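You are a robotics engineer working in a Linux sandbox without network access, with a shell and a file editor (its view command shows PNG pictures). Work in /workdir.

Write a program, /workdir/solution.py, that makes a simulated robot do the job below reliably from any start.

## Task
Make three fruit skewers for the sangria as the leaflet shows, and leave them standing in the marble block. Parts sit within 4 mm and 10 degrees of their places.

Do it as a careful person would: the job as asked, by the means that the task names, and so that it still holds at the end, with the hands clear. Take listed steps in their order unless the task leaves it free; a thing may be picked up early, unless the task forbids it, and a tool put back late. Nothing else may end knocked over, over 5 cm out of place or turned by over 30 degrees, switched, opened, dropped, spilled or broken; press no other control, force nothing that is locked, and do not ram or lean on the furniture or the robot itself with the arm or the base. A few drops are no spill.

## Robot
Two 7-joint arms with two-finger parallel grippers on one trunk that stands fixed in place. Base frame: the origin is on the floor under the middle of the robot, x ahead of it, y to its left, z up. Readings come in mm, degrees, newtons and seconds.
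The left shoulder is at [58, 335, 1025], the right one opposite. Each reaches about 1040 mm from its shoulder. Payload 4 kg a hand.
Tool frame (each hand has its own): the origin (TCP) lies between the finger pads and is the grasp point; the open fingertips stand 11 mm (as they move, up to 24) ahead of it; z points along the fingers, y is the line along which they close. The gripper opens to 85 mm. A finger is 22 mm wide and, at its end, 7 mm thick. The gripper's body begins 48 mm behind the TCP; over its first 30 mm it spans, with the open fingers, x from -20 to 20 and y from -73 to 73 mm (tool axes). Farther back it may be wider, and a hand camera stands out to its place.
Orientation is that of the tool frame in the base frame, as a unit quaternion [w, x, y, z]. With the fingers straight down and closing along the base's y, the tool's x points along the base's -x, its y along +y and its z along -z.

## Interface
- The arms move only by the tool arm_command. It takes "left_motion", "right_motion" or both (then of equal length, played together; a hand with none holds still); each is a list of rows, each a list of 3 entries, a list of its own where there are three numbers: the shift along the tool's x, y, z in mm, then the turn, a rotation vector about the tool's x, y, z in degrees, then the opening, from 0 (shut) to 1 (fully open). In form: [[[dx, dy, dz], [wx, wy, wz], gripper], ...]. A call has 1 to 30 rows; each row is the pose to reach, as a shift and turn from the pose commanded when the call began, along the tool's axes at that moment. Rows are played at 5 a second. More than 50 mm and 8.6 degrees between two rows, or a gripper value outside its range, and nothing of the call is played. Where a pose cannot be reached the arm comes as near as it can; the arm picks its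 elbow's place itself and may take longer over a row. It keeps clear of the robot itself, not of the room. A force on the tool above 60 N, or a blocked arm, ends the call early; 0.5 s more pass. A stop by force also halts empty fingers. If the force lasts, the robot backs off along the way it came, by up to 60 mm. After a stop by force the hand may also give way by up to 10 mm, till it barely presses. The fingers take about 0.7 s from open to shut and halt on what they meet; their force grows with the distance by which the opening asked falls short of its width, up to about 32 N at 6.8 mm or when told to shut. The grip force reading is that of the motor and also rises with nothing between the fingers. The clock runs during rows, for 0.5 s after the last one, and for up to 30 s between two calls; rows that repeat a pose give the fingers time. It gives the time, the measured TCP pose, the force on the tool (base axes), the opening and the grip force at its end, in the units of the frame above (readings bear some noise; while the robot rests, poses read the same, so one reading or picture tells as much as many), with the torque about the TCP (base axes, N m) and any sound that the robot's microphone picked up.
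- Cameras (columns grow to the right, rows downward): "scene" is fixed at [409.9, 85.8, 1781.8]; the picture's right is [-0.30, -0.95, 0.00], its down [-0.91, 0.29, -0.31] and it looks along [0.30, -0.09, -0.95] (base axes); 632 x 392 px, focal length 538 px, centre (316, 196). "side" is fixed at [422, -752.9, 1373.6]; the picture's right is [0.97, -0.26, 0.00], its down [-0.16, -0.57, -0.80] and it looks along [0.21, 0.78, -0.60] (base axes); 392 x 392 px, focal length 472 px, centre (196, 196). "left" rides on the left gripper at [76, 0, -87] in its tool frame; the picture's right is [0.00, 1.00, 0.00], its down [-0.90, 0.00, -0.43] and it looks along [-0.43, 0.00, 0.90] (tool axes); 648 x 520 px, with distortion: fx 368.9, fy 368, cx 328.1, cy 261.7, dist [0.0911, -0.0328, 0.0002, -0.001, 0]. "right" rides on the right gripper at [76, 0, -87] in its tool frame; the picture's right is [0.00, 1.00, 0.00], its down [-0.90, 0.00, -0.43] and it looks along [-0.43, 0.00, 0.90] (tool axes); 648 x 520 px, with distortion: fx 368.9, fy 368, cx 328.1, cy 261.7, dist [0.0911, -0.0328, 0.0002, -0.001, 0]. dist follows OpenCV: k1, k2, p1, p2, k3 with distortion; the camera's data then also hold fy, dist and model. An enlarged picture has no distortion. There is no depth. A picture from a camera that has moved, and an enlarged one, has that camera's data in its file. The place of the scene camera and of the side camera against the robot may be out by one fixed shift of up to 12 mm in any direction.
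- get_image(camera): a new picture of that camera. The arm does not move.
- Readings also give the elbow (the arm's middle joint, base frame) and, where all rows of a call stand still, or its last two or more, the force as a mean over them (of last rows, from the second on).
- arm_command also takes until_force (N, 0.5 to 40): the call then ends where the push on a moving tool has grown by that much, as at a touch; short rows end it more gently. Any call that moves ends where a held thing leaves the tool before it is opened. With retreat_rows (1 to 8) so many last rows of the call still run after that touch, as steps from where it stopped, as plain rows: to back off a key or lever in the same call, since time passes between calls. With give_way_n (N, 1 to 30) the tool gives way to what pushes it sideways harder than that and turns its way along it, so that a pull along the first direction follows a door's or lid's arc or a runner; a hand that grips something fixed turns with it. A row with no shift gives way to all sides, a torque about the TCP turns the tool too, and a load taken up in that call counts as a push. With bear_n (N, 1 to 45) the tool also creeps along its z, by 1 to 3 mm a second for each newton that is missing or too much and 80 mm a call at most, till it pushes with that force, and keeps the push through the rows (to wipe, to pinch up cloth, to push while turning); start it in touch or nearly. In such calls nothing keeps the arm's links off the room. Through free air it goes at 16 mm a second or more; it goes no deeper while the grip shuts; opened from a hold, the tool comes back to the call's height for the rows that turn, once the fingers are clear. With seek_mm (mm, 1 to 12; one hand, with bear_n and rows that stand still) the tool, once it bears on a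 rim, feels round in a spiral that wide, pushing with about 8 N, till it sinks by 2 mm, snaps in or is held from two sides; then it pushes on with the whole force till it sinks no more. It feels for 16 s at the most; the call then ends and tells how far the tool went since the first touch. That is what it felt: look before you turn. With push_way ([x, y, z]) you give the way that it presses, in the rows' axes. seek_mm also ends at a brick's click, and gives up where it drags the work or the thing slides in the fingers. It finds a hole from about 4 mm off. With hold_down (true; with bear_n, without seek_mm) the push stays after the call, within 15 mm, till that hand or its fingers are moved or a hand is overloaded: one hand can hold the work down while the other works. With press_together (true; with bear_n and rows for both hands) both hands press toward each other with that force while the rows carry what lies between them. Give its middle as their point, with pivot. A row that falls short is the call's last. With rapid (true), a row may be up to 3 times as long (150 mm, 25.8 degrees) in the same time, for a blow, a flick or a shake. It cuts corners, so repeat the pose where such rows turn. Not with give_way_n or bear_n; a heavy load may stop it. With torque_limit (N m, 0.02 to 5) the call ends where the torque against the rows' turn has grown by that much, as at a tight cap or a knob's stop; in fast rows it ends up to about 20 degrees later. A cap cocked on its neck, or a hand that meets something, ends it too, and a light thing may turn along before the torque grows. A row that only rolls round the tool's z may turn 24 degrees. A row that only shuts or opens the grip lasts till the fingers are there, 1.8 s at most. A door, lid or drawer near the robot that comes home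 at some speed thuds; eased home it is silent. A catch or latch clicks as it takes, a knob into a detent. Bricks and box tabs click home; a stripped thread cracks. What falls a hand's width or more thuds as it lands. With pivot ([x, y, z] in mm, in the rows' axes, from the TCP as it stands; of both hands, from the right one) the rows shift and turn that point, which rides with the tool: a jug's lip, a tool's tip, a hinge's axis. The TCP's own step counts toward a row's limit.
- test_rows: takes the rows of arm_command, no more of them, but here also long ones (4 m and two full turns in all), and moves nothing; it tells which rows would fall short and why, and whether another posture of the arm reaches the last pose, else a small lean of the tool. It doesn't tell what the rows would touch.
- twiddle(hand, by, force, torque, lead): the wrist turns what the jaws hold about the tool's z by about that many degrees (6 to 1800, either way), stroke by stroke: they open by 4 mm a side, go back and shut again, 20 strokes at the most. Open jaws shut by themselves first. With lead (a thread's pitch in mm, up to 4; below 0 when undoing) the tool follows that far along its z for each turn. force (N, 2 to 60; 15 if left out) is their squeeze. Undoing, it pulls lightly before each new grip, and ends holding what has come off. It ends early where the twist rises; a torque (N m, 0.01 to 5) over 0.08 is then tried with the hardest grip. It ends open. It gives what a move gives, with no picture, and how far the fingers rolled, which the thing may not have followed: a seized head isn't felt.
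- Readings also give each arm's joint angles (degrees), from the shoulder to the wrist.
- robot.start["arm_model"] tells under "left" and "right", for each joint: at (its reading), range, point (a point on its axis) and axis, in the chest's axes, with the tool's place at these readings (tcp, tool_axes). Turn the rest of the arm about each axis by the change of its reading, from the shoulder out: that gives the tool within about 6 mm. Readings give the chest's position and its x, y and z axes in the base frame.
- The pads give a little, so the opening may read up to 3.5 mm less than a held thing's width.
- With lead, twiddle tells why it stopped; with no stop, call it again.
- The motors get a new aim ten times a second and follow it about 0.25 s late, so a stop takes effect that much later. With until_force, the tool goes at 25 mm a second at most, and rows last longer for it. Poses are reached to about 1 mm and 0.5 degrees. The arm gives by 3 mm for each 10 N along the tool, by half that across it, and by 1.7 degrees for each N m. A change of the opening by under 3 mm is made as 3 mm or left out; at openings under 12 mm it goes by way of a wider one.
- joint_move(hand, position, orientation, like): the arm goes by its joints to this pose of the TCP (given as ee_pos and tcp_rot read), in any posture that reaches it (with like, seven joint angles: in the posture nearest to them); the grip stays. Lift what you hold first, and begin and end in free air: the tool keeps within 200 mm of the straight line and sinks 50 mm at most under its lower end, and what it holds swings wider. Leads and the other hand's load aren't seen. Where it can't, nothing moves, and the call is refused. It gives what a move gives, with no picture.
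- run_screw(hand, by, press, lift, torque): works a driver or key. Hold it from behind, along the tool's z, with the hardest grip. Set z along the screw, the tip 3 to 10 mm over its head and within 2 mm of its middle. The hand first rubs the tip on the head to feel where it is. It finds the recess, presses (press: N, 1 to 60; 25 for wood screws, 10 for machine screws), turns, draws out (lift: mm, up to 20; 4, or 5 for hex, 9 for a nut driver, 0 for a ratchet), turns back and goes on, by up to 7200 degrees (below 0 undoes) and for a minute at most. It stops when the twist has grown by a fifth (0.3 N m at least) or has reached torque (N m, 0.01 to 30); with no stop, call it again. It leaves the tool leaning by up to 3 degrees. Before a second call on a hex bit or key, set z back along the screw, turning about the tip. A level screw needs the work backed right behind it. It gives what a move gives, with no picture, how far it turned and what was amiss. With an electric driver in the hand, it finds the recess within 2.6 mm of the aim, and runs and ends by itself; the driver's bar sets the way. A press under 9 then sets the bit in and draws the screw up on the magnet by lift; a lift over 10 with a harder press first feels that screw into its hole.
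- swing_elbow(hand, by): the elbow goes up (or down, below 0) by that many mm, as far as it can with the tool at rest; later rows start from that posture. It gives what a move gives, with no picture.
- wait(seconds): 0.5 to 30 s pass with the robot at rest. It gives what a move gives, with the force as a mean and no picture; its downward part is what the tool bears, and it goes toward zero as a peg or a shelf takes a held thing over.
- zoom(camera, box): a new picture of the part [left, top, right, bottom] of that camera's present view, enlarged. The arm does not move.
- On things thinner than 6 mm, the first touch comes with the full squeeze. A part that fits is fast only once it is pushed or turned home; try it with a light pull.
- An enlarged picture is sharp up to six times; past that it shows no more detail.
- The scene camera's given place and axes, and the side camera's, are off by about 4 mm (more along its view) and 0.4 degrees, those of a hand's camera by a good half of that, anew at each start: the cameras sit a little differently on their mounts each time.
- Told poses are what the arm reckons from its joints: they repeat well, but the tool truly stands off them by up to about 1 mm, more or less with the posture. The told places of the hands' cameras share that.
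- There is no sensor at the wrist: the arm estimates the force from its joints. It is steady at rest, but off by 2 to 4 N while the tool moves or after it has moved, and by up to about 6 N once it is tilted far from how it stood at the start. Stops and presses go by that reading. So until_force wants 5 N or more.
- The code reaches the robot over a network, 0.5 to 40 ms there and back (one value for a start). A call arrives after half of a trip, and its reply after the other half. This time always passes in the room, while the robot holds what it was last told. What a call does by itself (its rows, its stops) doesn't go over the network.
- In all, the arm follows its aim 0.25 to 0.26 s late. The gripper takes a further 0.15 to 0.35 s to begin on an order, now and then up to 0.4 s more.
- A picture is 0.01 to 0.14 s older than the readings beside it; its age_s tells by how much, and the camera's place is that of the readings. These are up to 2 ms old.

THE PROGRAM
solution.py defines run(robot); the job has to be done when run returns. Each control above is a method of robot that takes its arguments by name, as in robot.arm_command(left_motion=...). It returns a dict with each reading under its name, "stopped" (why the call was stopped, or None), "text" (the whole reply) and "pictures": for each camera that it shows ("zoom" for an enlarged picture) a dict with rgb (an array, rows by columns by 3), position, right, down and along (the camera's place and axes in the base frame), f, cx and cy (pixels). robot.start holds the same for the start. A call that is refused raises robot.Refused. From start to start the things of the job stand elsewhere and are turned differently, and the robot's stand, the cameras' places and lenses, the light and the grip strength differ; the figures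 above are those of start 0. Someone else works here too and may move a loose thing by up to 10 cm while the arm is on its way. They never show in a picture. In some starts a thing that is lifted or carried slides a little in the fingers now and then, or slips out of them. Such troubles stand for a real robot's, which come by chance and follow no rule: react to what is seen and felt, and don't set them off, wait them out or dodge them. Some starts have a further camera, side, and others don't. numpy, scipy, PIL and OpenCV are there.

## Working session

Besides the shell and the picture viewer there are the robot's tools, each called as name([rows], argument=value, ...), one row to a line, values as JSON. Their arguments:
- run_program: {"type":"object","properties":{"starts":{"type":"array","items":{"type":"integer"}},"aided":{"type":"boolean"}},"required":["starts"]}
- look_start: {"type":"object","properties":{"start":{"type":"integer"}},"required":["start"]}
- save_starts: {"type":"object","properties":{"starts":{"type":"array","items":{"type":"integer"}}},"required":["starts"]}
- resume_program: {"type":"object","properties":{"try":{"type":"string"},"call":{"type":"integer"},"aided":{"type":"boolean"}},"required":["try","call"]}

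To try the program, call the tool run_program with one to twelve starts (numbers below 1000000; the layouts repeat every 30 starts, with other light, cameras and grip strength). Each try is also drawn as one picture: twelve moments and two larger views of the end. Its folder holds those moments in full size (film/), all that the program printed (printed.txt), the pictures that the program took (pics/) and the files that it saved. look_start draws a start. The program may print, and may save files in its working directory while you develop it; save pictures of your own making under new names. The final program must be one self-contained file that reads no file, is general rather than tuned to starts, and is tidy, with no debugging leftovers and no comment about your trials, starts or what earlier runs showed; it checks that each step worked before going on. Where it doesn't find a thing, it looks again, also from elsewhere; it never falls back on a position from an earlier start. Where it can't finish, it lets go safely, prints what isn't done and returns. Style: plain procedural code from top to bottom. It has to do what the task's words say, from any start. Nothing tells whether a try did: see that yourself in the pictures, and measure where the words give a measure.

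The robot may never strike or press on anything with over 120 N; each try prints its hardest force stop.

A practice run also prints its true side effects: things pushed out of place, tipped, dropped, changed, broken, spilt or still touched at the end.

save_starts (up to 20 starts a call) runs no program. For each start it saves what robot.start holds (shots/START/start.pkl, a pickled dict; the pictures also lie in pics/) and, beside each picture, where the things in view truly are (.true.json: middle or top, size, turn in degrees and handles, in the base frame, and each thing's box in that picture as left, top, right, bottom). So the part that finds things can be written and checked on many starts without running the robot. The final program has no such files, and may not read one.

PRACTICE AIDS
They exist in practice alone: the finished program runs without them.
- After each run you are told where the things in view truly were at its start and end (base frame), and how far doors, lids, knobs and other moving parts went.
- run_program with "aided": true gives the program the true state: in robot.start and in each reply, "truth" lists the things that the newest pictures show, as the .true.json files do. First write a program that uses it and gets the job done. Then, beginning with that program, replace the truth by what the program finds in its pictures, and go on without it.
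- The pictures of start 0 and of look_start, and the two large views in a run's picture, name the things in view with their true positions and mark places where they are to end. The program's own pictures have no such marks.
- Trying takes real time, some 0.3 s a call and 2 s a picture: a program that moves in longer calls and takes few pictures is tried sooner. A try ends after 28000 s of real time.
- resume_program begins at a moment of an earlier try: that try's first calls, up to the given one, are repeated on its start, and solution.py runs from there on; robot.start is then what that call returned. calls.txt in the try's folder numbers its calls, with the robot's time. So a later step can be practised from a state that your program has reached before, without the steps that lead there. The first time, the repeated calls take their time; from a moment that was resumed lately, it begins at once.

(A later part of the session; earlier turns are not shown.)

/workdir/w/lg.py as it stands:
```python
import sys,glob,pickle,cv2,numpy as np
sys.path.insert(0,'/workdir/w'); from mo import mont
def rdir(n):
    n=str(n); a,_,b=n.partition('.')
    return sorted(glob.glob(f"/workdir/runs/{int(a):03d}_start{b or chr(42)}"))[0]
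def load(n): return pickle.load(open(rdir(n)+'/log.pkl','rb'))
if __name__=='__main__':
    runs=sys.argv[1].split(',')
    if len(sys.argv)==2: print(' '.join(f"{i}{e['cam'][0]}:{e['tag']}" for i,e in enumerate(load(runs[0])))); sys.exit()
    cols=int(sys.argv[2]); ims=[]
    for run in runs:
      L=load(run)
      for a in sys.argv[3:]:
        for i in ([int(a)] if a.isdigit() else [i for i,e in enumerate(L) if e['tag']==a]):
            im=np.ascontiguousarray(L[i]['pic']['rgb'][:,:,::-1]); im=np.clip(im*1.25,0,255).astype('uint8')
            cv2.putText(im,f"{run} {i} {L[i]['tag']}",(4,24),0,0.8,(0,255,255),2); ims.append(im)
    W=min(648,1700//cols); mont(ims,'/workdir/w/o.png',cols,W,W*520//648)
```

```bash
cd /workdir; sed -n 330,640p w/main.py
```

```text
    for side in (1, -1):
        outline = project(pic, position + finger * [1, side, 1] @ axes.T).astype(np.int32)
        cv2.fillConvexPoly(pic["clear"], cv2.convexHull(outline), 0)
    return pic


def fit_edges(pic, image, model, start, span, strong=0.3):
    """Find the parameters, within span of start, that lay a model's edges on those of a picture.

    model(parameters) gives straight pieces of edge in space. In an image of one channel, the bright
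    side is on their left. Returns the parameters and how well the edges show, from 0 to 1.
    """
    best, span = np.array(start, float), np.array(span, float)
    blur = max(1.0, pic["f"] / 700)
    count = 17 if len(best) > 3 else 35
    steps = np.stack(np.meshgrid(*[np.linspace(-1, 1, count)] * len(best)), -1).reshape(-1, len(best))
    for scale in (1, 1, 0.3, 0.09, 0.03):
        ends = project(pic, model(best))
        along = ends[:, 1] - ends[:, 0]
        normal = along[:, ::-1] * [1, -1] / np.linalg.norm(along, axis=1, keepdims=True)
        nudged = [project(pic, model(best + 0.01 * unit)) - ends for unit in np.eye(len(best))]
        rates = scale * span[:, None] * (np.mean(nudged, axis=2) * normal).sum(2) / 0.01
        reach = np.abs(rates).sum(0)
        offsets = np.arange(-reach.max() - 4 * blur, reach.max() + 4 * blur, 0.25)
        lines = ends[:, :1] + np.linspace(0.05, 0.95, 10)[:, None] * along[:, None]
        pixels = lines[:, None] + offsets[:, None, None] * normal[:, None, None]
        profiles = sample(image, pixels, cv2.BORDER_REPLICATE).mean(2)
        slopes = gaussian_filter1d(profiles, 4 * blur, axis=1, order=1) * 10 * blur
        votes = np.tanh((np.linalg.norm(slopes, axis=2) if slopes.ndim == 3 else np.maximum(slopes, 0)) / strong)
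        scores = sum(np.interp(steps @ rate, offsets, maximum_filter1d(vote, 2 * int(2 * far / count) + 1))
                     for rate, vote, far in zip(rates.T, votes, reach)) / len(votes)
        tried = best + scale * span * steps
        scores[(np.abs(tried - start) > 1.2 * span).any(1)] = 0
        best = tried[np.argmax(scores - 1e-3 * (steps ** 2).sum(1))]
    return best, scores.max()


def told_camera(job, hand):
    """A hand's camera in its tool frame, as the robot tells it at the start."""
    pic, (position, axes) = job.robot.start["pictures"][hand], pose(job, hand)
    view = np.array([pic["right"], pic["down"], pic["along"]])
    return Record(place=(pic["position"] - position) @ axes, axes=view @ axes, gains=np.ones(3), calibrated=False)


def calibrate(job, hand):
    """Find how the camera sits on its mount from the open fingers, and its white from the board below."""
    camera, pic = job.cameras[hand], look(job, hand)
    position, axes = pose(job, hand)
    y = job.reply[hand + "_opening"] / 2
    finger = np.concatenate([pieces([[11, y + 6.5, 5], [11, y + 6.5, -5]], 5),
                             pieces([[9, y + 1, 11], [9, y + 6, 11]], 2.5),
                             pieces([[-6, y - 0.1, 11], [6, y - 0.1, 11]], 6),
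                             pieces([[-11, y + 0.1, -22], [-11, y + 0.1, 2]], 8)])
    edges = position + np.concatenate([finger, finger[:, ::-1] * [1, -1, 1]]) @ axes.T
    view = camera.axes @ axes.T
    error, quality = fit_edges(pic, pic["log"][..., 0], lambda shift: edges - shift @ view, (0, 0, 0), (7, 7, 12))
    if quality < 0.6:
        raise Setback(f"the {hand} camera does not show the fingers well")
    pixels = pic["rgb"].reshape(-1, 3)
    white = np.median(pixels[pixels.min(1) >= np.percentile(pixels.min(1), 88)], axis=0)
    camera.place, camera.gains, camera.calibrated = camera.place + error @ camera.axes, white.mean() / white, True


# ---------------------------------------------------------------- finding things

def top_view(pic, heights):
    """The picture as a map of the table, for things at these heights; black where it is hidden or seen too slantwise."""
    x, y = np.indices(MAP_SIZE) + MAP_CORNER[:, None, None]
    pixels = project(pic, np.stack([x, y, np.broadcast_to(heights, MAP_SIZE)], -1))
    near = apart((x, y), pic["position"]) < 110 + 0.8 * (pic["position"][2] - TABLE)
    return sample(pic["rgb"] * pic["clear"][..., None], pixels) * near[..., None]


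def white_mask(rgb):
    _, saturation, value = cv2.split(cv2.cvtColor(rgb, cv2.COLOR_RGB2HSV))
    return (saturation < 0.2) & (value > 0.25 * np.percentile(value, 99))


def colour_mask(rgb, kind, on_white=False):
    hue, saturation, value = cv2.split(cv2.cvtColor(rgb, cv2.COLOR_RGB2HSV))
    low, high, least = PARTS[kind].colour
    mask = ((hue - low) % 360 < high - low) & (saturation > least) & (value > 12)
    if kind == "orange" and mask.any():     # the table has the same hue, but is duller and darker
        chroma = saturation * value
        mask &= on_white | (saturation > 0.78) | (chroma > 1.7 * np.median(chroma[mask]))
    return mask


def match_shape(mask, outline, yaws, least):
    """Where in a map's mask this outline is filled and has a free rim: (score, place, yaw), best first."""
    size = int(np.linalg.norm(outline, axis=1).max()) + 6
    best, best_yaw = np.zeros(MAP_SIZE, np.float32), np.zeros(MAP_SIZE)
    for yaw in yaws:
        corners = np.round(16 * (turned(outline, yaw)[:, 1::-1] + size)).astype(np.int32)
        inside = cv2.fillConvexPoly(np.zeros((2 * size + 1,) * 2, np.float32), corners, 1, shift=4)
        rim = cv2.dilate(inside, cv2.getStructuringElement(cv2.MORPH_ELLIPSE, (11, 11))) - inside
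        kernel = inside / inside.sum() - rim / rim.sum()
        score = cv2.filter2D(mask.astype(np.float32), -1, kernel, borderType=cv2.BORDER_CONSTANT)
        best_yaw[score > best] = yaw
        best = np.maximum(best, score)
    found = []
    while best.max() > least and len(found) < 8:
        cell = np.unravel_index(best.argmax(), MAP_SIZE)
        found.append((best[cell], np.append(MAP_CORNER + cell, 0.0), best_yaw[cell]))
        taken = cells(found[-1][1] + 1.6 * turned(outline, best_yaw[cell]))
        cv2.fillConvexPoly(best, np.ascontiguousarray(taken[:, ::-1]), 0)
    return found


def fit_block(pic, block):
    """The block as this picture shows it, given about where it is; None if it is not there."""
    outline = pieces(rectangle(BLOCK_WIDTH, BLOCK_LENGTH), 24)
    outward = turned((outline[:, 1] - outline[:, 0]), block.yaw - 90)
    facing = ((pic["position"] - block.top - turned(outline[:, 0], block.yaw)) * outward).sum(1) > 0
    outline[facing, :, 2] = TABLE - BLOCK_TOP       # a side that shows is outlined by its foot
    mouths = [pieces(rectangle(SOCKET_WIDTH, SOCKET_WIDTH)[::-1] + [0, k * SOCKET_PITCH, -0.5], 8.5) for k in (1, 0, -1)]
    edges = np.concatenate([outline] + mouths)
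    found, quality = fit_edges(pic, pic["log"][..., 2], lambda p: p[:3] + turned(edges, p[3]),
                               (*block.top, block.yaw), (10, 10, 8, 3))
    return Record(top=found[:3], yaw=found[3]) if quality > 0.35 else None


def find_block(pic):
    mask = white_mask(top_view(pic, BLOCK_TOP))
    for _, place, yaw in match_shape(mask, rectangle(BLOCK_WIDTH + 2, BLOCK_LENGTH), range(-60, 61, 3), 0.4):
        block = fit_block(pic, Record(top=place + BLOCK_TOP * UP, yaw=yaw))
        if block and block.top[0] < LEAFLET_X:
            return block
    return None


def find_board(pic):
    """The corners of the board below the camera."""
    mask = white_mask(top_view(pic, BOARD)).astype(np.uint8)
    mask[LEAFLET_X - MAP_CORNER[0] - 5:] = 0
    mask = cv2.morphologyEx(mask, cv2.MORPH_OPEN, np.ones((7, 7), np.uint8))
    outlines = cv2.findContours(mask, cv2.RETR_EXTERNAL, cv2.CHAIN_APPROX_SIMPLE)[0]
    if not outlines:
        raise Setback("no board is seen")
    return cv2.boxPoints(cv2.minAreaRect(max(outlines, key=cv2.contourArea)))[:, ::-1] + MAP_CORNER


def pin_direction(view, place, yaw):
    """The heading of the pin that leaves a handle lying along yaw; None if it has none."""
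    turns = np.tile(np.arange(-8, 8.1, 0.5), 2)
    yaws = yaw + turns + np.repeat([0, 180], len(turns) // 2)
    lines = np.array([place + np.arange(34, 120, 2)[:, None] * heading(turn) for turn in yaws])
    odds = np.where(view.any(axis=2), colour_mask(view, "skewer"), 0.3).astype(np.float32)
    scores = sample(cv2.GaussianBlur(odds, (0, 0), 1.5), (lines[..., :2] - MAP_CORNER)[..., ::-1]).mean(1)
    scores -= 0.002 * np.abs(turns)
    return yaws[scores.argmax()] if scores.max() > 0.25 else None


def behind_stack(job, hand, pic, point):
    """Whether the camera sees this point through or close by a skewer that stands in the block."""
    heights = np.arange(BLOCK_TOP + 25, BLOCK_TOP + 135, 5)
    ray = point + np.outer((heights - point[2]) / (pic["position"][2] - point[2]), pic["position"] - point)
    return any(stack and apart(ray.T, socket(job.blocks[hand], index)).min() < 20
               for index, stack in enumerate(job.stacks))


def detect(job, hand, pic):
    """The loose things that a picture shows, wholly or in part."""
    matches = []
    for kind, part in PARTS.items():
        mask = np.all([colour_mask(top_view(pic, job.ground + level), kind, job.ground > TABLE)
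                       for level in part.levels], axis=0)
        if kind == "skewer":
            view = top_view(pic, job.ground + part.height / 2)
            handles = match_shape(mask, rectangle(HANDLE_LENGTH, part.width), range(0, 180, 5), 0.5)
            matches += [(score, kind, place, pin_direction(view, place, yaw)) for score, place, yaw in handles]
        else:
            mask = cv2.morphologyEx(mask.astype(np.uint8), cv2.MORPH_CLOSE, np.ones((5, 5), np.uint8))
            discs = match_shape(mask, circle(part.width / 2 - 1), [0], 0.45)
            matches += [(score, kind, place, yaw) for score, place, yaw in discs]
    found = []
    for _, kind, place, yaw in sorted(matches, key=lambda match: -match[0]):
        place[2] = job.ground[tuple(cells(place))]
        on_leaflet = place[0] > LEAFLET_X - 10 and abs(place[1]) < LEAFLET_HALF_WIDTH + 60
        taken = any(apart(place, other.at) < PARTS[other.kind].width / 2 + 4 for other in found)
        if yaw is not None and not (on_leaflet or taken or behind_stack(job, hand, pic, place)):
            found.append(Record(kind=kind, at=place, yaw=yaw))
    return found


def scan(job, hand, pic):
    """Bring the list of loose things up to date with what this picture shows."""
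    def in_view(thing):
        return seen[tuple(cells(footprint(thing, 2)).T)].mean() > 0.9 and not behind_stack(job, hand, pic, thing.at)

    def among(thing, others, distance):
        return any(other.kind == thing.kind and apart(other.at, thing.at) < distance for other in others)

    seen = np.all([top_view(pic, job.ground + level).any(axis=2) for level in (1, 15)], axis=0)
    found = detect(job, hand, pic)
    plain = [thing for thing in found if in_view(thing)]
    things = plain + [thing for thing in job.things if not in_view(thing) and not among(thing, plain, 25)]
    job.things = things + [thing for thing in found if not among(thing, things, 35)]


def survey(job, shift=(0, 0, 0)):
    """Look over the whole table with both hands: the boards, the block and all loose things."""
    pictures, ground = [], np.full(MAP_SIZE, TABLE, np.float32)
    for hand in SIDE:
        park(job, job.hand)
        job.hand = hand
        set_opening(job, hand, 85)
        travel(job, hand, np.add([630, 275 * SIDE[hand], 1000], shift), (0, CAMERA_DOWN_TILT), settle=2)
        if not job.cameras[hand].calibrated:
            calibrate(job, hand)
        pictures.append((hand, look(job, hand)))
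        raise_map(ground, find_board(pictures[-1][1]), BOARD)
        travel(job, hand, np.add([640, 0, 960], shift), (0, CAMERA_DOWN_TILT), settle=2)
        pictures.append((hand, look(job, hand)))
        block = find_block(pictures[-1][1])
        if not block:
            raise Setback("the block is not seen")
        job.blocks[hand] = block
        raise_map(ground, block.top + turned(rectangle(BLOCK_WIDTH, BLOCK_LENGTH), block.yaw), BLOCK_TOP)
    job.ground, job.things = ground, []
    for hand, pic in pictures[1::2] + pictures[::2]:
        scan(job, hand, pic)


def fit_handle(pic, foot, yaw, span, sunk=False):
    """The foot of an upright handle that is seen from behind and above; None if it doesn't show."""
    half, top = PARTS["skewer"].width / 2 - 0.2, HANDLE_LENGTH - 0.2
    side = [pieces([[0, -half, top], [6, -half, top]], 6), pieces([[half, 1 - half, top], [half, -3.8, top]], 1)]
    if not sunk:
        side += [pieces([[-half, 0, 0.2], [-half, 2 - half, 0.2]], 2), pieces([[-half, -half, 3], [-half, -half, 15]], 6)]
    edges = np.concatenate(side + [part[:, ::-1] * [1, -1, 1] for part in side])
    hue, saturation, _ = cv2.split(cv2.cvtColor(pic["rgb"], cv2.COLOR_RGB2HSV))
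    bamboo = np.interp(hue, [28, 35, 50, 60], [0, 1, 1, 0]) * np.interp(saturation, [0.25, 0.42], [0, 1])
    shift, quality = fit_edges(pic, bamboo, lambda shift: foot + turned(edges + shift, yaw), (0, 0, 0), span, 0.7)
    return foot + turned(shift, yaw) if quality > 0.4 else None


def fit_pin(pic, tip, yaw):
    """The tip of a standing pin that is seen from behind and above; None if it doesn't show."""
    side = pieces([[1.1, 0, 0], [0.95, 0.55, 0], [0.4, 1, 0], [0.7, 2.4, -10], [0, 2.5, -15], [0, 2.5, -30]], 4)
    edges = np.concatenate([side, side * [1, -1, 1]])
    fits = [fit_edges(pic, pic["log"], lambda shift: tip + turned(edges + [*shift, 0], yaw), (ahead, 0), (3, 11))
            for ahead in (-10, -5, 0, 5, 10)]
    shift, quality = max(fits, key=lambda fit: fit[1])
    return tip + turned([*shift, 0], yaw) if quality > 0.72 else None


def find_tip(pic, near, radius):
    """The tip of a pin in a fruit's shade, which shows as a dark dot; None if there is none within radius of near."""
    offsets = np.moveaxis(np.mgrid[-radius - 2:radius + 2:0.1, -radius - 2:radius + 2:0.1], 0, -1)
    places = near + np.pad(offsets, ((0, 0), (0, 0), (0, 1)))
    view = cv2.GaussianBlur(sample(pic["log"][..., 0], project(pic, places), cv2.BORDER_REPLICATE), (0, 0), 2)
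    rim = np.sort([np.roll(view, np.round(step[:2]).astype(int), (0, 1)) for step in circle(14, 12)[1:]], axis=0)
    core = np.max([np.roll(view, np.round(step[:2]).astype(int), (0, 1)) for step in circle(4, 6)[1:]], axis=0)
    scores = (rim[:6].mean(0) - core) * (np.linalg.norm(offsets, axis=2) < radius)
    return places[np.unravel_index(scores.argmax(), scores.shape)] if scores.max() > 0.15 else None


def fit_bore(pic, kind, foot):
    """The lower end of the bore of an upright fruit that is seen from above; None if it doesn't show."""
    edges = np.concatenate([pieces(circle(radius) + height * UP, 99) for radius, height in PARTS[kind].rings])
    found, quality = fit_edges(pic, pic["log"], lambda place: place + edges, foot, (7, 4, 10))
    return found if quality > 0.4 else None


# ---------------------------------------------------------------- picking up

def grasp_of(thing, hand, yaw, tilt, spare):
    """The pose in which the pads, opened spare mm wider than a thing, hold it just above the ground."""
    part = PARTS[thing.kind]
    point = thing.at + (15 * heading(thing.yaw) if thing.kind == "skewer" else 0)
    lean, waist = np.radians(max(abs(tilt), 1)), min(8 + part.height / 8, 12)
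    pad_middle = (min(waist / np.tan(lean), 22 * np.cos(lean)) - waist * np.tan(lean)) / 2
    ahead = np.copysign(1, tilt) * (fingertip(part.width) * np.sin(lean) - 11 * np.cos(lean) + pad_middle)
    position = point - ahead * heading(yaw) + (finger_drop(tilt, part.width) + 1) * UP
    return Record(thing=thing, hand=hand, angles=np.array([unwrapped(hand, yaw), tilt]), position=position,
                  opening=part.width + spare)


def strain(grasp):
    """How awkward a grasp is for the arm."""
    side = SIDE[grasp.hand]
    reach = stretch(grasp.hand, grasp.position + 40 * UP, grasp.angles)
    crossing = -side * (grasp.position - 310 * attitude(*grasp.angles)[:, 2])[1]
    twist = abs(grasp.angles[0] * side + 15)
    return 0.5 * max(0, reach - 710) ** 2 + 2 * max(0, 380 - reach) + 0.3 * max(0, crossing) + 4 * max(0, twist - 145)


def alike(grasp, other, degrees, distance):
    return (grasp.hand == other.hand and np.linalg.norm(grasp.angles - other.angles) < degrees
            and apart(grasp.thing.at, other.thing.at) < distance)


def choose_grasp(job, kind, last=None):
    """The easiest grasp, with room for the hand, on any loose thing of this kind; the last one while it will do."""
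    options = []
    for thing in [thing for thing in job.things if thing.kind == kind]:
        maps = obstacle_maps(job, job.hand, but=thing)
        for (hand, side), spare in product(SIDE.items(), (14, 6)):
            body = hand_points(PARTS[kind].width + spare)
            if kind == "skewer":        # the one nearest to the block goes first, before pins stand there
                ways = [(thing.yaw, tilt, abs(tilt + 22) - thing.at[0] / 5) for tilt in (-28, -22, -16, -10)]
            else:
                ways = [(yaw, THREADING_TILT, abs(yaw + 50 * side) / 5 - thing.at[1] / 20) for yaw in range(-180, 180, 10)]
            for yaw, tilt, cost in ways:
                grasp = grasp_of(thing, hand, yaw, tilt, spare)
                cost += strain(grasp) + 2 * (14 - spare)
                cost += crowding(maps, grasp.position + body @ attitude(yaw, tilt).T, -1)
                cost += 80 * sum(alike(grasp, failed, 25, 15) for failed in job.failed)
                options.append((cost - 20 * bool(last and alike(grasp, last, 5, 15)), grasp))
    if not options:
```

```bash
cd /workdir; sed -n 640,915p w/main.py; cat w/dbg.py; cat w/x1.py
```

```text
    if not options:
        raise Setback(f"no loose {kind} is seen")
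    return min(options, key=lambda option: option[0])[1]


def reach_for(job, kind):
    """Bring the open fingers round a thing of this kind, following it if it has been moved."""
    grasp = None
    for _ in range(8):
        planned = choose_grasp(job, kind, grasp)
        hand = planned.hand
        use(job, hand)
        job.opening[hand] = planned.opening
        job.failed.append(planned)
        travel(job, hand, planned.position + 55 * UP, planned.angles, settle=2)
        job.failed.pop()
        scan(job, hand, look(job, hand))
        grasp = choose_grasp(job, kind, planned)
        if not alike(grasp, planned, 5, 7):
            continue
        job.opening[hand] = grasp.opening
        job.failed.append(grasp)
        move(job, hand, grasp.position + 42 * UP, grasp.angles, settle=1)
        lower(job, hand, grasp.position + 8 * UP, step=5)
        height = lower(job, hand, grasp.position - 14 * UP, grasp.position[2] + 4, step=2)
        if height < grasp.position[2] + 6:
            job.failed.pop()
            grasp.ground = height - finger_drop(grasp.angles[1], grasp.opening)
            grasp.position[2] += grasp.ground - grasp.thing.at[2]
            move(job, hand, grasp.position, settle=1)
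            scan(job, hand, look(job, hand))
            for thing in job.things:
                if thing.kind == kind and apart(thing.at, grasp.thing.at) < 4:
                    grasp.thing = thing
                    return grasp
        move(job, hand, pose(job, hand)[0] + 55 * UP, step=20)
    raise Setback(f"the fingers did not get round a {kind}")


def pick(job, kind):
    """Take a loose thing of this kind and lift it a little."""
    grasp = reach_for(job, kind)
    hand, thing, part = grasp.hand, grasp.thing, PARTS[kind]
    set_opening(job, hand, 0)
    if not part.width - 7 < job.reply[hand + "_opening"] < part.width + 2:
        job.failed.append(grasp)
        set_opening(job, hand, grasp.opening)
        raise Setback(f"the fingers did not close on the {kind}")
    position, axes = pose(job, hand)
    foot = np.append(thing.at[:2], grasp.ground)
    if kind == "skewer":
        foot += part.width / 2 * UP - HANDLE_LENGTH / 2 * heading(grasp.angles[0])
        points = foot - 8 * UP + np.outer(np.arange(0, HANDLE_LENGTH + PIN_LENGTH, 5), heading(grasp.angles[0]))
    else:
        points = foot + circle(part.width / 2)
    job.things = [other for other in job.things if other is not thing]
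    job.load = Record(kind=kind, foot=(foot - position) @ axes * [1, 0, 1], points=(points - position) @ axes,
                      angles=grasp.angles)
    move(job, hand, position + 42 * UP, step=15)


# ---------------------------------------------------------------- putting together

def holding_at(job, foot, angles):
    """Where the TCP has to be for the foot of the held thing to be at that point."""
    return foot - attitude(*angles) @ job.load.foot


def held_foot(job):
    """Where the foot of the held thing is reckoned to be."""
    position, axes = pose(job, job.hand)
    return position + axes @ job.load.foot


def note_foot(job, foot):
    """Keep how the held thing sits in the fingers, given where a picture shows its foot."""
    if foot is None:
        raise Setback(f"the {job.load.kind} does not sit in the fingers as it should")
    position, axes = pose(job, job.hand)
    job.load.foot = (foot - position) @ axes


def aim_at_socket(job, mouth, yaw):
    """Look at the held handle and the socket below it; returns where the socket's mouth is."""
    pic = look(job, job.hand, held_foot(job) + 36 * UP, 80)
    note_foot(job, fit_handle(pic, held_foot(job), yaw, (4, 2, 20)))
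    half = SOCKET_WIDTH / 2
    rim = turned(np.concatenate([pieces([[3 - half, -half, 0], [0.5 - half, -half, 0]], 1.2),
                                 pieces([[-half, 2 - half, 0], [-half, half - 2, 0]], 3),
                                 pieces([[0.5 - half, half, 0], [3 - half, half, 0]], 1.2)]) - 0.8 * UP, yaw)
    shift, quality = fit_edges(pic, pic["log"][..., 2], lambda shift: mouth + rim + [*shift, 0], (0, 0), (5, 5))
    return mouth + [*shift, 0] if quality > 0.7 else mouth


def handle_is_in(job, mouth, yaw):
    """Whether the held handle stands deep in the socket, also if it has slid in the fingers."""
    foot = held_foot(job)
    if foot[2] > mouth[2] - SOCKET_DEPTH + 4:
        foot = fit_handle(look(job, job.hand, foot + 36 * UP, 80), foot - 8 * UP, yaw, (0.1, 2, 16), sunk=True)
    return foot is not None and foot[2] < mouth[2] - SOCKET_DEPTH / 2


def stand_skewer(job, index):
    """Turn the held skewer upright and let its handle down into a socket."""
    hand, block = job.hand, job.blocks[job.hand]
    angles = (block.yaw, job.load.angles[1] + 90)
    front = block.top - 135 * heading(block.yaw) + SIDE[hand] * SOCKET_PITCH / 2 * heading(block.yaw + 90)
    travel(job, hand, holding_at(job, front + 28 * UP, angles), angles, step=25, settle=2)
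    block = fit_block(look(job, hand), block)
    if not block:
        raise Setback("the block is not where it was")
    mouth, angles = socket(block, index), (block.yaw, angles[1])
    move(job, hand, holding_at(job, mouth + 28 * UP - 60 * heading(block.yaw), angles), angles, step=25)
    move(job, hand, holding_at(job, mouth + 24 * UP, angles), step=25, settle=2)
    for attempt in range(3):
        mouth = aim_at_socket(job, mouth, block.yaw)
        lower(job, hand, holding_at(job, mouth + 9 * UP, angles), step=5)
        if not handle_is_in(job, mouth, block.yaw):
            mouth = aim_at_socket(job, mouth, block.yaw)
            at_mouth = holding_at(job, mouth, angles)
            lower(job, hand, at_mouth + 4 * UP)
            lower(job, hand, at_mouth - (SOCKET_DEPTH + 12) * UP, at_mouth[2] - SOCKET_DEPTH + 4, step=2)
        if attempt and not handle_is_in(job, mouth, block.yaw):
            command(job, hand, [(np.zeros(3), np.zeros(3))] * 3, bear_n=8, seek_mm=3,
                    push_way=list(-UP @ pose(job, hand)[1]))
        if handle_is_in(job, mouth, block.yaw):
            return let_go(job, hand)
        move(job, hand, pose(job, hand)[0] + 22 * UP, step=10, settle=2)
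    raise Setback("the handle does not go into the socket")


def look_down_bore(job):
    """Find how the held fruit sits in the fingers; returns the picture."""
    pic = look(job, job.hand, held_foot(job), 1.2 * PARTS[job.load.kind].width + 16)
    note_foot(job, fit_bore(pic, job.load.kind, held_foot(job)))
    return pic


def aim_at_pin(job, tip, angles):
    """Bring the held fruit's bore over a pin's tip, looking through it; returns where the tip is."""
    for _ in range(4):
        move(job, job.hand, holding_at(job, tip + 10 * UP, angles), step=20, settle=2)
        pic = look_down_bore(job)
        foot = held_foot(job)
        sight = foot - pic["position"]
        seen = find_tip(pic, foot + sight * (tip[2] - foot[2]) / sight[2], 2.8)
        tip = tip if seen is None else seen
        if apart(tip, foot) < 1.5:
            break
    return tip


def thread_fruit(job, index):
    """Carry the held fruit to a skewer, low over the table, and slide it down the pin."""
    hand, block = job.hand, job.blocks[job.hand]
    angles, ahead = (block.yaw, THREADING_TILT), heading(block.yaw)
    rest = seat(job, hand, index, len(job.stacks[index]) - 1)
    tip = seat(job, hand, index, 0) + PIN_LENGTH * UP
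    here = pose(job, hand)[0]
    front = holding_at(job, tip - 115 * ahead, angles)
    if here[0] > front[0]:
        travel(job, hand, np.array([front[0], *here[1:]]), job.load.angles, step=25)
    travel(job, hand, np.array([*front[:2], here[2]]), angles, step=25)
    move(job, hand, front + 12 * UP, step=25)
    for back in (58, 68, 50):
        move(job, hand, holding_at(job, tip + 12 * UP - back * ahead, angles), step=25, settle=2)
        seen = fit_pin(look(job, hand, tip - 10 * UP, 40), tip, block.yaw)
        if seen is not None:
            break
    else:
        raise Setback("the pin is not where it should be")
    tip = seen
    look_down_bore(job)
    for _ in range(3):
        tip = aim_at_pin(job, tip, angles)
        at_tip = holding_at(job, tip, angles)
        lower(job, hand, at_tip + 5 * UP)
        if lower(job, hand, at_tip - 16 * UP, step=2, force=6) < at_tip[2] - 12:
            seated = holding_at(job, np.append(tip[:2], rest[2]), angles)
            lower(job, hand, seated + 8 * UP, step=5)
            if lower(job, hand, seated - 12 * UP, seated[2] + 5, step=2, force=6) > seated[2] - 6:
                return let_go(job, hand)
        move(job, hand, np.append(pose(job, hand)[0][:2], at_tip[2] + 10), step=10)
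    raise Setback(f"the {job.load.kind} does not go onto the pin")


def let_go(job, hand):
    """Open the fingers and draw them back from a skewer in the block."""
    kind, job.load = job.load.kind, None
    position, axes = pose(job, hand)
    move(job, hand, position + 0.5 * UP)
    set_opening(job, hand, PARTS[kind].width + 14)
    move(job, hand, position - 55 * axes[:, 2] + 10 * UP, step=15)


def in_place(job, kind, index):
    """Look whether a skewer, or a fruit on it, is where it belongs."""
    hand, part, layer = job.hand, PARTS[kind], len(job.stacks[index]) - 1
    yaw = job.blocks[hand].yaw
    rest = seat(job, hand, index, max(layer, 0))
    travel(job, hand, rest + 40 * UP - 105 * heading(yaw), (yaw, 55), settle=1)
    if kind == "skewer":
        points = rest + turned([[-8, y, z] for y in (-3, 0, 3) for z in range(-32, -4, 4)], yaw)
    else:
        radius, height = (0.3 * part.width, part.height) if part.height < 20 else (0.45 * part.width, 0.6 * part.height)
        points = rest + height * UP + turned(circle(radius)[8:17], yaw)
    pic = look(job, hand)
    return sample(colour_mask(pic["rgb"], kind).astype(np.float32), project(pic, points)).mean() > 0.5


def put_down(job, hand):
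    """Lay the held thing on a free spot of the table in front of the block."""
    load = job.load
    angles = (90 * SIDE[hand] if load.kind == "skewer" else -50 * SIDE[hand], load.angles[1])
    maps = obstacle_maps(job, hand)
    body = np.concatenate([hand_points(PARTS[load.kind].width + 14), load.points]) @ attitude(*angles).T
    spots = [np.array([x, y * SIDE[hand], TABLE - body[:, 2].min()]) for x in (620, 590, 650, 560) for y in (0, 50, 100, -50)]
    spot = min(spots, key=lambda spot: crowding(maps, spot + body, -2))
    travel(job, hand, spot + 45 * UP, angles, step=25)
    lower(job, hand, spot - 14 * UP, spot[2] + 6)
    job.load = None
    set_opening(job, hand, PARTS[load.kind].width + 14)
    move(job, hand, pose(job, hand)[0] + 55 * UP, step=20)


def recover(job):
    """After a setback: rise clear, and lay down what is still held."""
    hand = job.hand
    position = pose(job, hand)[0]
    job.angles[hand] = yaw_and_tilt(job, hand)
    move(job, hand, np.append(position[:2], max(position[2], 860)), step=20)
    if job.load:
        put_down(job, hand)


def add_part(job, kind, index):
    """Put one part in its place, with a fresh look and another try after each setback."""
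    job.failed = []
    for attempt in range(12):
        try:
            if attempt:
                recover(job)
                if in_place(job, kind, index):
                    return True
                survey(job, (-25 * (attempt % 3 - 1), 0, 0))
            park(job, job.hand)
            pick(job, kind)
            (stand_skewer if kind == "skewer" else thread_fruit)(job, index)
            if in_place(job, kind, index):
                return True
            print(f"The {kind} is not seen in its place.")
        except (Setback, job.robot.Refused) as setback:
            print(f"Setback with the {kind} for socket {index + 1}: {setback}.")
    return False


def run(robot):
    job = Record(robot=robot, reply=robot.start, hand="right", load=None, things=[], failed=[], stacks=[[], [], []],
                 opening={hand: 85 for hand in SIDE}, ground=np.full(MAP_SIZE, BLOCK_TOP, np.float32))
    job.cameras = {hand: told_camera(job, hand) for hand in SIDE}
    job.angles = {hand: yaw_and_tilt(job, hand) for hand in SIDE}
    job.blocks = {hand: Record(top=np.zeros(3), yaw=0) for hand in SIDE}
    survey(job)
    for step, kind in enumerate(PARTS):
        for index, stack in enumerate(job.stacks):
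            if len(stack) == step and add_part(job, kind, index):
                stack.append(kind)
    recover(job)
    park(job, job.hand)
    for index, stack in enumerate(job.stacks):
        missing = list(PARTS)[len(stack):]
        print(f"Skewer {index + 1}: " + ("not done, it lacks " + ", ".join(missing) if missing else "done"))


# ======== practice-only logging ========
import pickle, traceback, sys, time as _time
LOG = []
class _Spy:
    def __init__(s, robot): s._r = robot; s.start = robot.start; s.Refused = robot.Refused; s.n = 0
    def __getattr__(s, name):
        f = getattr(s._r, name)
        def call(**kw):
            s.n += 1
            if HOOK: HOOK(s, name, kw)
            try: r = f(**kw)
            except s._r.Refused as e:
                LOG.append(dict(t='refused', name=name, kw=kw, why=str(e))); raise
            st = []; fr = sys._getframe(1)
            while fr and fr.f_code.co_name != 'run': st.append(fr.f_code.co_name); fr = fr.f_back
            e = {k: v for k, v in r.items() if k != 'pictures'}
            e['pictures'] = {c: dict(p, rgb=cv2.imencode('.png', np.asarray(p['rgb']))[1]) for c, p in r.get('pictures', {}).items()}
            LOG.append(dict(t='call', n=s.n, name=name, kw=kw, r=e, stack=st[::-1]))
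            return r
        return call
HOOK = None
def _wrap(name):
    f = globals()[name]
    def g(*a, **k):
        out = f(*a, **k)
        job = a[0] if hasattr(a[0], 'robot') else None
        keep = [x for x in a if isinstance(x, (str, int, float, tuple)) or (isinstance(x, np.ndarray) and x.size < 10)]
        LOG.append(pickle.loads(pickle.dumps(dict(t='fn', name=name, by=sys._getframe(1).f_code.co_name, args=keep, out=out,
                   load=job and job.load and (job.load.kind, job.load.foot), things=job and name == 'scan' and job.things, cams=job and name == 'calibrate' and job.cameras))))
        return out
    globals()[name] = g
for _n in 'fit_handle fit_pin handle_is_in fit_edges fit_block find_tip fit_bore lower reach_for aim_at_socket aim_at_pin in_place pick calibrate scan choose_grasp'.split(): _wrap(_n)
MAXSET = 16
_recover = recover
def recover(job):
    if sys._getframe(1).f_code.co_name == 'add_part':
        job.setbacks = getattr(job, 'setbacks', 0) + 1
        if job.setbacks >= MAXSET: raise KeyError('enough setbacks')
    _recover(job)
_run = run
def run(robot):
    t0 = _time.time(); spy = _Spy(robot)
    LOG.append(dict(t='start', r={k: v for k, v in robot.start.items()}))
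    try: _run(spy)
    except Exception: traceback.print_exc(file=sys.stdout)
    finally:
        pickle.dump(LOG, open('log.pkl', 'wb')); print('calls', spy.n, 'real', round(_time.time() - t0))

class _Done(Exception): pass
def aim_at_socket(job, mouth, yaw):
    lower(job, job.hand, holding_at(job, mouth + 9 * UP, job.angles[job.hand]), step=5)
    raise _Done()
def _run(robot):
    job = Record(robot=robot, reply=robot.start, hand="right", load=None, things=[], failed=[], stacks=[[], [], []],
                 opening={hand: 85 for hand in SIDE}, ground=np.full(MAP_SIZE, BLOCK_TOP, np.float32))
    job.cameras = {hand: told_camera(job, hand) for hand in SIDE}
    job.angles = {hand: yaw_and_tilt(job, hand) for hand in SIDE}
    job.blocks = {hand: Record(top=np.zeros(3), yaw=0) for hand in SIDE}
    survey(job); bad = 0
    for k in range(26):
        try:
            job.failed = []
            pick(job, "skewer")
            try: stand_skewer(job, k % 3)
            except _Done: pass
            recover(job)
            scan(job, job.hand, look(job, job.hand))
            if not any(t.kind == "skewer" for t in job.things): survey(job)
        except (Setback, robot.Refused) as e:
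            print(k, e, job.reply[job.hand + "_opening"]); bad += 1
            robot.get_image(camera=job.hand); robot.get_image(camera="scene")
            if bad > 3: return
            job.load = None; recover(job); survey(job)
```

```bash
cd /workdir; cp w/main.py solution.py; ls runs | tail -30; cd w; timeout 100 python3 sl.py 15; cat v.py p.py s.py sl.py
```

```text
013_start12
013_start13
013_start14
013_start3
013_start4
013_start7
013_start8
013_start9
014_start104
014_start14
014_start15
014_start16
014_start17
014_start18
014_start19
014_start3
014_start31
014_start34
014_start44
014_start74
015_start1
015_start14
015_start16
015_start17
015_start18
015_start19
015_start2
015_start4
015_start44
015_start74
15.16 239 skewer +17.1s _run/recover/recover/put_down/lower in row 10  of 20 tcp [620.  -0. 784.] [ 90. -22.] -> [(array([553.,  27., 748.]), 269, 90), (array([613., -23., 748.]), 83, 90), (array([691., 102., 748.]), 267, 90)]
15.18 88 skewer +5.8s _run/stand_skewer in row 4 ( of 4 tcp [680.  50. 858.] [ 8. 68.] -> [(array([560., -26., 748.]), 270, 90), (array([598., 706.,   8.]), 231, 90), (array([538.,  21., 748.]), 0, 90)]
15.18 154 skewer +35.3s _run/pick in row 3 ( of 3 tcp [620.   2. 809.] [-90. -22.] -> [(array([560., -26., 748.]), 270, 90), (array([598., 706.,   8.]), 231, 90), (array([564.,  -9., 748.]), 344, 90)]
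15.18 301 skewer +6.3s _run/stand_skewer in row 4 ( of 4 tcp [700. -21. 857.] [ 8. 68.] -> [(array([560., -26., 748.]), 270, 90), (array([598., 706.,   8.]), 231, 90), (array([407.,  -7.,   8.]), 62, 90)]
15.19 410 skewer +15.6s _run/recover/recover/put_down/lower in row 7 ( of 20 tcp [620.   0. 793.] [ 90. -22.] -> [(array([565.,  63., 748.]), 269, 90), (array([620., -24., 748.]), 90, 90), (array([670.,  64., 748.]), 274, 90)]
15.4 143 skewer +36.1s _run/pick in row 3 ( of 3 tcp [621.  49. 809.] [ 90. -22.] -> [(array([583., -10., 748.]), 264, 90), (array([641.,  30., 748.]), 102, 90), (array([561.,  74., 748.]), 270, 90)]
"""v.py RUN.START [from to] : trace"""
import sys; sys.path.insert(0,'/workdir/w')
from lg import *
from scipy.spatial.transform import Rotation
np.set_printoptions(suppress=True,precision=1,linewidth=220)
def tp(r,h):
    w,x,y,z=r[h+'_tcp_rot']; return np.array(r[h+'_ee_pos']),Rotation.from_quat([x,y,z,w]).as_matrix()
def yt(R): return np.degrees(np.arctan2([R[0,1],R[2,0]],[-R[1,1],-R[2,2]]))
def short(o):
    if isinstance(o,np.ndarray): return str(o)
    if isinstance(o,(float,np.floating)): return f'{o:.2f}'
    if isinstance(o,(tuple,list)): return '('+', '.join(short(x) for x in o)+')'
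    if isinstance(o,dict): return '{'+', '.join(k+':'+short(v) for k,v in o.items())+'}'
    if hasattr(o,'__dict__'): return short(vars(o))
    return str(o)
def rgb(p): return cv2.imdecode(p['rgb'],1) if p['rgb'].ndim<3 else p['rgb']
def trace(L,a=0,b=10**9,only=None):
    n=0
    for e in L:
        if e['t']=='call': n=e['n']
        if not a<=n<=b: continue
        if e['t']=='call':
            if only: continue
            r=e['r']; st='/'.join(x for x in e['stack'] if x not in('g','command','add_part','call'))
            if e['name'] in('get_image','zoom'): print(n,st,e['name'],e['kw'].get('camera')); continue
            h='left' if 'left_motion' in e['kw'] or e['kw'].get('hand')=='left' else 'right'
            t,R=tp(r,h); rows=e['kw'].get(h+'_motion',[])
            print(n,f"{r['time']:.0f}s",st,h[0],len(rows),t,yt(R),'op',r[h+'_opening'],'F',np.array(r[h+'_ft_force']),(r['stopped'] or '')[:48])
        elif e['t']=='fn':
            if only and e['name'] not in only: continue
            print('   ',n,e['name'],'<',e['by'],short(e['args']),'->',short(e['out']),short(e['load']) if e['load'] else '', short({h:(c.place,c.gains*100) for h,c in e['cams'].items()}) if e.get('cams') else '')
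        elif e['t']=='refused': print('REFUSED',e['name'],e['why'])
if __name__=='__main__':
    L=load(sys.argv[1]); a=int(sys.argv[2]) if len(sys.argv)>2 else 0; b=int(sys.argv[3]) if len(sys.argv)>3 else 10**9
    trace(L,a,b,sys.argv[4].split(',') if len(sys.argv)>4 else None)
"""p.py cols RUN.START:call ... : montage"""
from v import *
cols=int(sys.argv[1]); ims=[]; cache={}
for a in sys.argv[2:]:
    run,ns=a.split(':')
    if run not in cache: cache={run:load(run)}
    for n in ns.split(','):
        e=[e for e in cache[run] if e['t']=='call' and e['n']==int(n)][0]
        p=list(e['r']['pictures'].values())[0]; im=np.clip(rgb(p)[:,:,::-1]*1.25,0,255).astype('uint8').copy()
        cv2.putText(im,f"{run}:{n}",(4,24),0,0.8,(0,255,255),2); ims.append(im)
W=min(648,1500//cols); mont(ims,'/workdir/w/o.png',cols,W,W*520//648)
"""summary of a run: fit qualities, aim errors, slides"""
from h import *
import collections,glob
def summary(run):
    L=load(run); Q=collections.defaultdict(list); n=0; cnt=collections.Counter(); notes=[]
    for e in L:
        if e['t']=='call':
            n=e['n']
            if 'seek_mm' in e['kw']: notes.append(f'seek@{n}')
            if e['name']=='joint_move': cnt['joint_move']+=1
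            s=e['r'].get('stopped') or ''
            if s and 'as was asked' not in s: notes.append(f'{n}:{s[:70]}')
            if 'out of reach' in e['r']['text']: notes.append(f'reach@{n}')
            if 'thud' in e['r']['text']: notes.append(f'thud@{n}')
        if e['t']=='refused': notes.append('REFUSED '+e['why'][:80])
        if e['t']=='fn':
            cnt[e['name']]+=1
            if e['name']=='fit_edges': Q[e['by']].append(e['out'][1])
            if e['name'] in('fit_pin','find_tip','fit_bore','fit_handle','fit_block') and e['out'] is None: notes.append(f"{e['name']}-None@{n}")
            if e['name']=='in_place' and not e['out']: notes.append(f'notinplace@{n}')
    print(run,'calls',n,'minq',{k:round(float(min(v)),2) for k,v in Q.items()},{k:cnt[k] for k in('pick','scan','aim_at_socket','aim_at_pin','fit_bore','joint_move')}); print('   ',' '.join(notes)); history(run,3)
if __name__=='__main__':
    for r in sys.argv[1].split(','):
        if '.' in r: summary(r)
        else:
            for d in sorted(glob.glob(f'/workdir/runs/{int(r):03d}_start*')): summary(r+'.'+d.split('start')[1])
"""slips: where the thing was let go and where it came to lie"""
from rp import *
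import glob
np.set_printoptions(precision=0)
for r0 in sys.argv[1].split(','):
  for d in sorted(glob.glob(f'/workdir/runs/{int(r0):03d}_start*')):
    run=r0+'.'+d.split('start')[1]; L=load(run); kind=None; t0=0; calls=[e for e in L if e['t']=='call']
    for i,e in enumerate(L):
        if e['t']=='fn' and e['name']=='pick': kind=e['load'][0]; t0=tl
        if e['t']!='call': continue
        r=e['r']; tl=r.get('time',0)
        if 'left the tool' in (r.get('stopped') or ''):
            h='left' if 'left_motion' in e['kw'] else 'right'; t,R=tp(r,h)
            st='/'.join(s for s in e['stack'] if s not in('g','command','add_part','call','move'))
            before=[x for x in truths(Record(truth=calls[e['n']-3]['r'].get('truth') or [])) if x.kind==kind] if e['n']>3 else []
            seen={}
            for c in [c for c in calls if e['n']<c['n']<e['n']+20 and c['name']=='get_image' and 'survey' in c['stack']]:
                for x in truths(Record(truth=c['r']['truth'])):
                    if x.kind==kind and x.at[2]<815 and not (abs(x.at[1])>190 and x.raw['tilt']==0): seen[tuple(x.at.round())]=x
            print(run,e['n'],kind,f'+{tl-t0:.1f}s',st,r['stopped'][8:18],'of',len(e['kw'][h+'_motion']),'tcp',t,yt(R),'->',[(x.at,int(x.yaw)%360,x.raw['tilt']) for x in seen.values()])
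```

```bash
cd /workdir/w; for s in 18 2 4 16 19; do echo == $s; cat ../runs/015_start$s/printed.txt; done; timeout 100 python3 v.py 15.18 80 100 | cut -c1-220; timeout 100 python3 v.py 15.18 296 306 | cut -c1-220
```

```text
== 18
3 the skewer slipped out of the fingers 1.3
6 the skewer slipped out of the fingers 0.0
13 the skewer slipped out of the fingers 4.5
14 the arm fell short of a pose 30.1
calls 319 real 405
== 2
11 the skewer slipped out of the fingers 4.1
calls 569 real 662
== 4
6 the skewer slipped out of the fingers 0.0
calls 539 real 649
== 16
10 the skewer slipped out of the fingers 0.0
calls 562 real 658
== 19
19 the skewer slipped out of the fingers 0.0
calls 546 real 651
80 148s _run/pick/reach_for/lower/move l 7 [637.7 -34.2 775.8] [ 89.2 -21.9] op 29.6 F [-1.5  0.6  0.5] 
    80 lower < reach_for (left, [637.4 -34.1 775.2]) -> 775.80  
81 150s _run/pick/reach_for/lower/move l 12 [637.5 -34.  766.2] [ 89.1 -21.8] op 29.6 F [-2.   0.8  2.6] stopped in row 9 (left hand): the force on the t
    81 lower < reach_for (left, [637.4 -34.1 753.2], 771.19) -> 766.20  
82 151s _run/pick/reach_for/move l 2 [637.5 -33.8 767.1] [ 88.7 -22.4] op 29.6 F [-2.2 -0.8  0.7] 
83 _run/pick/reach_for/look get_image left
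    83 scan < reach_for (left) -> None  
    83 reach_for < pick (skewer) -> {thing:{kind:skewer, at:[637. -56. 740.], yaw:89.00}, hand:left, angles:[ 89. -22.], position:[637.4 -34.1 767.4], opening:30, ground:740.17}  
84 154s _run/pick/set_opening l 2 [637.5 -34.  767.2] [ 88.7 -22.4] op 16.0 F [-2.2 -0.8  0.7] 
85 155s _run/pick/move l 3 [638.  -33.9 808.9] [ 88.8 -21.9] op 16.0 F [-0.4  0.2  2.3] 
    85 pick < _run (skewer) -> None (skewer, [-40.8   0.   37.4]) 
86 159s _run/stand_skewer/travel/move l 19 [616.5   6.6 857.2] [ 8.6 68.2] op 16.0 F [-2.7 -2.9  1.4] 
87 _run/stand_skewer/look get_image left
    87 fit_edges < fit_block ((776.23, -9.56, 777.39, 8.29), (10, 10, 8, 3)) -> ([777.7 -10.3 776.9   8.2], 0.82)  
    87 fit_block < stand_skewer () -> {top:[777.7 -10.3 776.9], yaw:8.18}  
88 161s _run/stand_skewer/move l 4 [679.9  49.5 857.5] [ 8.2 68.2] op 1.3 F [-1.1 -1.9  4.3] stopped in row 4 (left hand): the held thing lef
89 _run get_image left
90 _run get_image scene
91 161s _run/recover/recover/move l 1 [680.2  49.6 859.6] [ 8.3 68.2] op 1.3 F [-1.3 -1.1  2.1] 
92 165s _run/survey/park/travel/move l 10 [ 559.3  329.6 1001.1] [-39.7  20. ] op 1.3 F [-0.9  0.2 -1. ] 
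REFUSED joint_move it found no way there; nothing moved
94 167s _run/survey/set_opening l 2 [ 559.4  329.6 1001.2] [-40.1  20. ] op 84.8 F [-0.7 -1.5  1.4] 
95 169s _run/survey/travel/move l 8 [ 630.4  274.6 1000.8] [ 0.1 25.3] op 84.8 F [-1.5 -0.1  2.7] 
96 _run/survey/look get_image left
97 172s _run/survey/travel/move l 9 [639.7  -0.4 959. ] [ 0.  25.3] op 84.8 F [ 0.2 -1.5  0.2] 
98 _run/survey/look get_image left
    98 fit_edges < fit_block ((773.00, -10.00, 778.00, 9.00), (10, 10, 8, 3)) -> ([776.1  -9.8 777.6   8.2], 0.96)  
    98 fit_block < find_block () -> {top:[776.1  -9.8 777.6], yaw:8.22}  
99 175s _run/survey/park/travel/move l 9 [ 560.   330.4 1000.1] [-40.2  20.6] op 84.8 F [-0.5 -0.5  0.5] 
100 186s _run/survey/park l 0 [559.9 329.6 999.9] [-40.   20.1] op 84.8 F [-0.8  0.7  1.8] 
296 _run/pick/reach_for/look get_image right
    296 scan < reach_for (right) -> None  
    296 reach_for < pick (skewer) -> {thing:{kind:skewer, at:[620.  21. 740.], yaw:270.50}, hand:right, angles:[-90. -22.], position:[620.   -0.9 767.2], opening:30, ground:739.97}  
297 530s _run/pick/set_opening r 2 [620.   -1.2 766.9] [-90.2 -22. ] op 16.0 F [ 0.  -0.5  0.5] 
298 531s _run/pick/move r 3 [619.9  -0.4 809.1] [-90.2 -22. ] op 16.0 F [ 1.8 -0.4 -2. ] 
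    298 pick < _run (skewer) -> None (skewer, [-41.3   0.   37.1]) 
299 535s _run/stand_skewer/travel/move r 20 [630.1 -70.9 858. ] [ 8.3 67.7] op 16.0 F [ 1.4  1.3 -0.2] 
300 _run/stand_skewer/look get_image right
    300 fit_edges < fit_block ((776.38, -10.11, 777.72, 8.37), (10, 10, 8, 3)) -> ([778.1  -9.7 776.4   8.6], 0.83)  
    300 fit_block < stand_skewer () -> {top:[778.1  -9.7 776.4], yaw:8.64}  
301 537s _run/stand_skewer/move r 4 [700.  -21.4 856.9] [ 8.4 68. ] op 4.5 F [ 0.1  0.9 -0.4] stopped in row 4 (right hand): the held thing le
302 _run get_image right
303 _run get_image scene
304 538s _run/recover/recover/move r 1 [700.  -21.4 859.9] [ 8.5 67.9] op 5.1 F [ 1.2  1.2 -0.9] 
305 541s _run/survey/park/travel/move r 10 [ 560.8 -329.3  999.3] [39.7 19.9] op 5.1 F [0.8 0.2 0.3] 
REFUSED joint_move it found no way there; nothing moved
```

```bash
cd /workdir/w; timeout 100 python3 v.py 15.2 | grep -n -A3 "held thing le" | cut -c1-200;  timeout 100 python3 v.py 15.18 | grep -A2 "held thing le" | cut -c1-200
```

```text
88 161s _run/stand_skewer/move l 4 [679.9  49.5 857.5] [ 8.2 68.2] op 1.3 F [-1.1 -1.9  4.3] stopped in row 4 (left hand): the held thing lef
89 _run get_image left
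90 _run get_image scene
--
154 281s _run/pick/move r 3 [620.3   1.7 808.6] [-90.2 -22. ] op 0.0 F [-0.5  0.6 -0.4] stopped in row 3 (right hand): the held thing le
155 _run get_image right
156 _run get_image scene
--
301 537s _run/stand_skewer/move r 4 [700.  -21.4 856.9] [ 8.4 68. ] op 4.5 F [ 0.1  0.9 -0.4] stopped in row 4 (right hand): the held thing le
302 _run get_image right
303 _run get_image scene
```

```bash
cd /workdir/w; timeout 100 python3 - <<'E'
from v import *
L=load('15.2')
for e in L:
    if e['t']=='call' and e['name']=='get_image' and e['kw']['camera']=='scene': print(e['n'])
E
timeout 100 python3 p.py 2 15.18:89,90,302,303
```

```text
259
```

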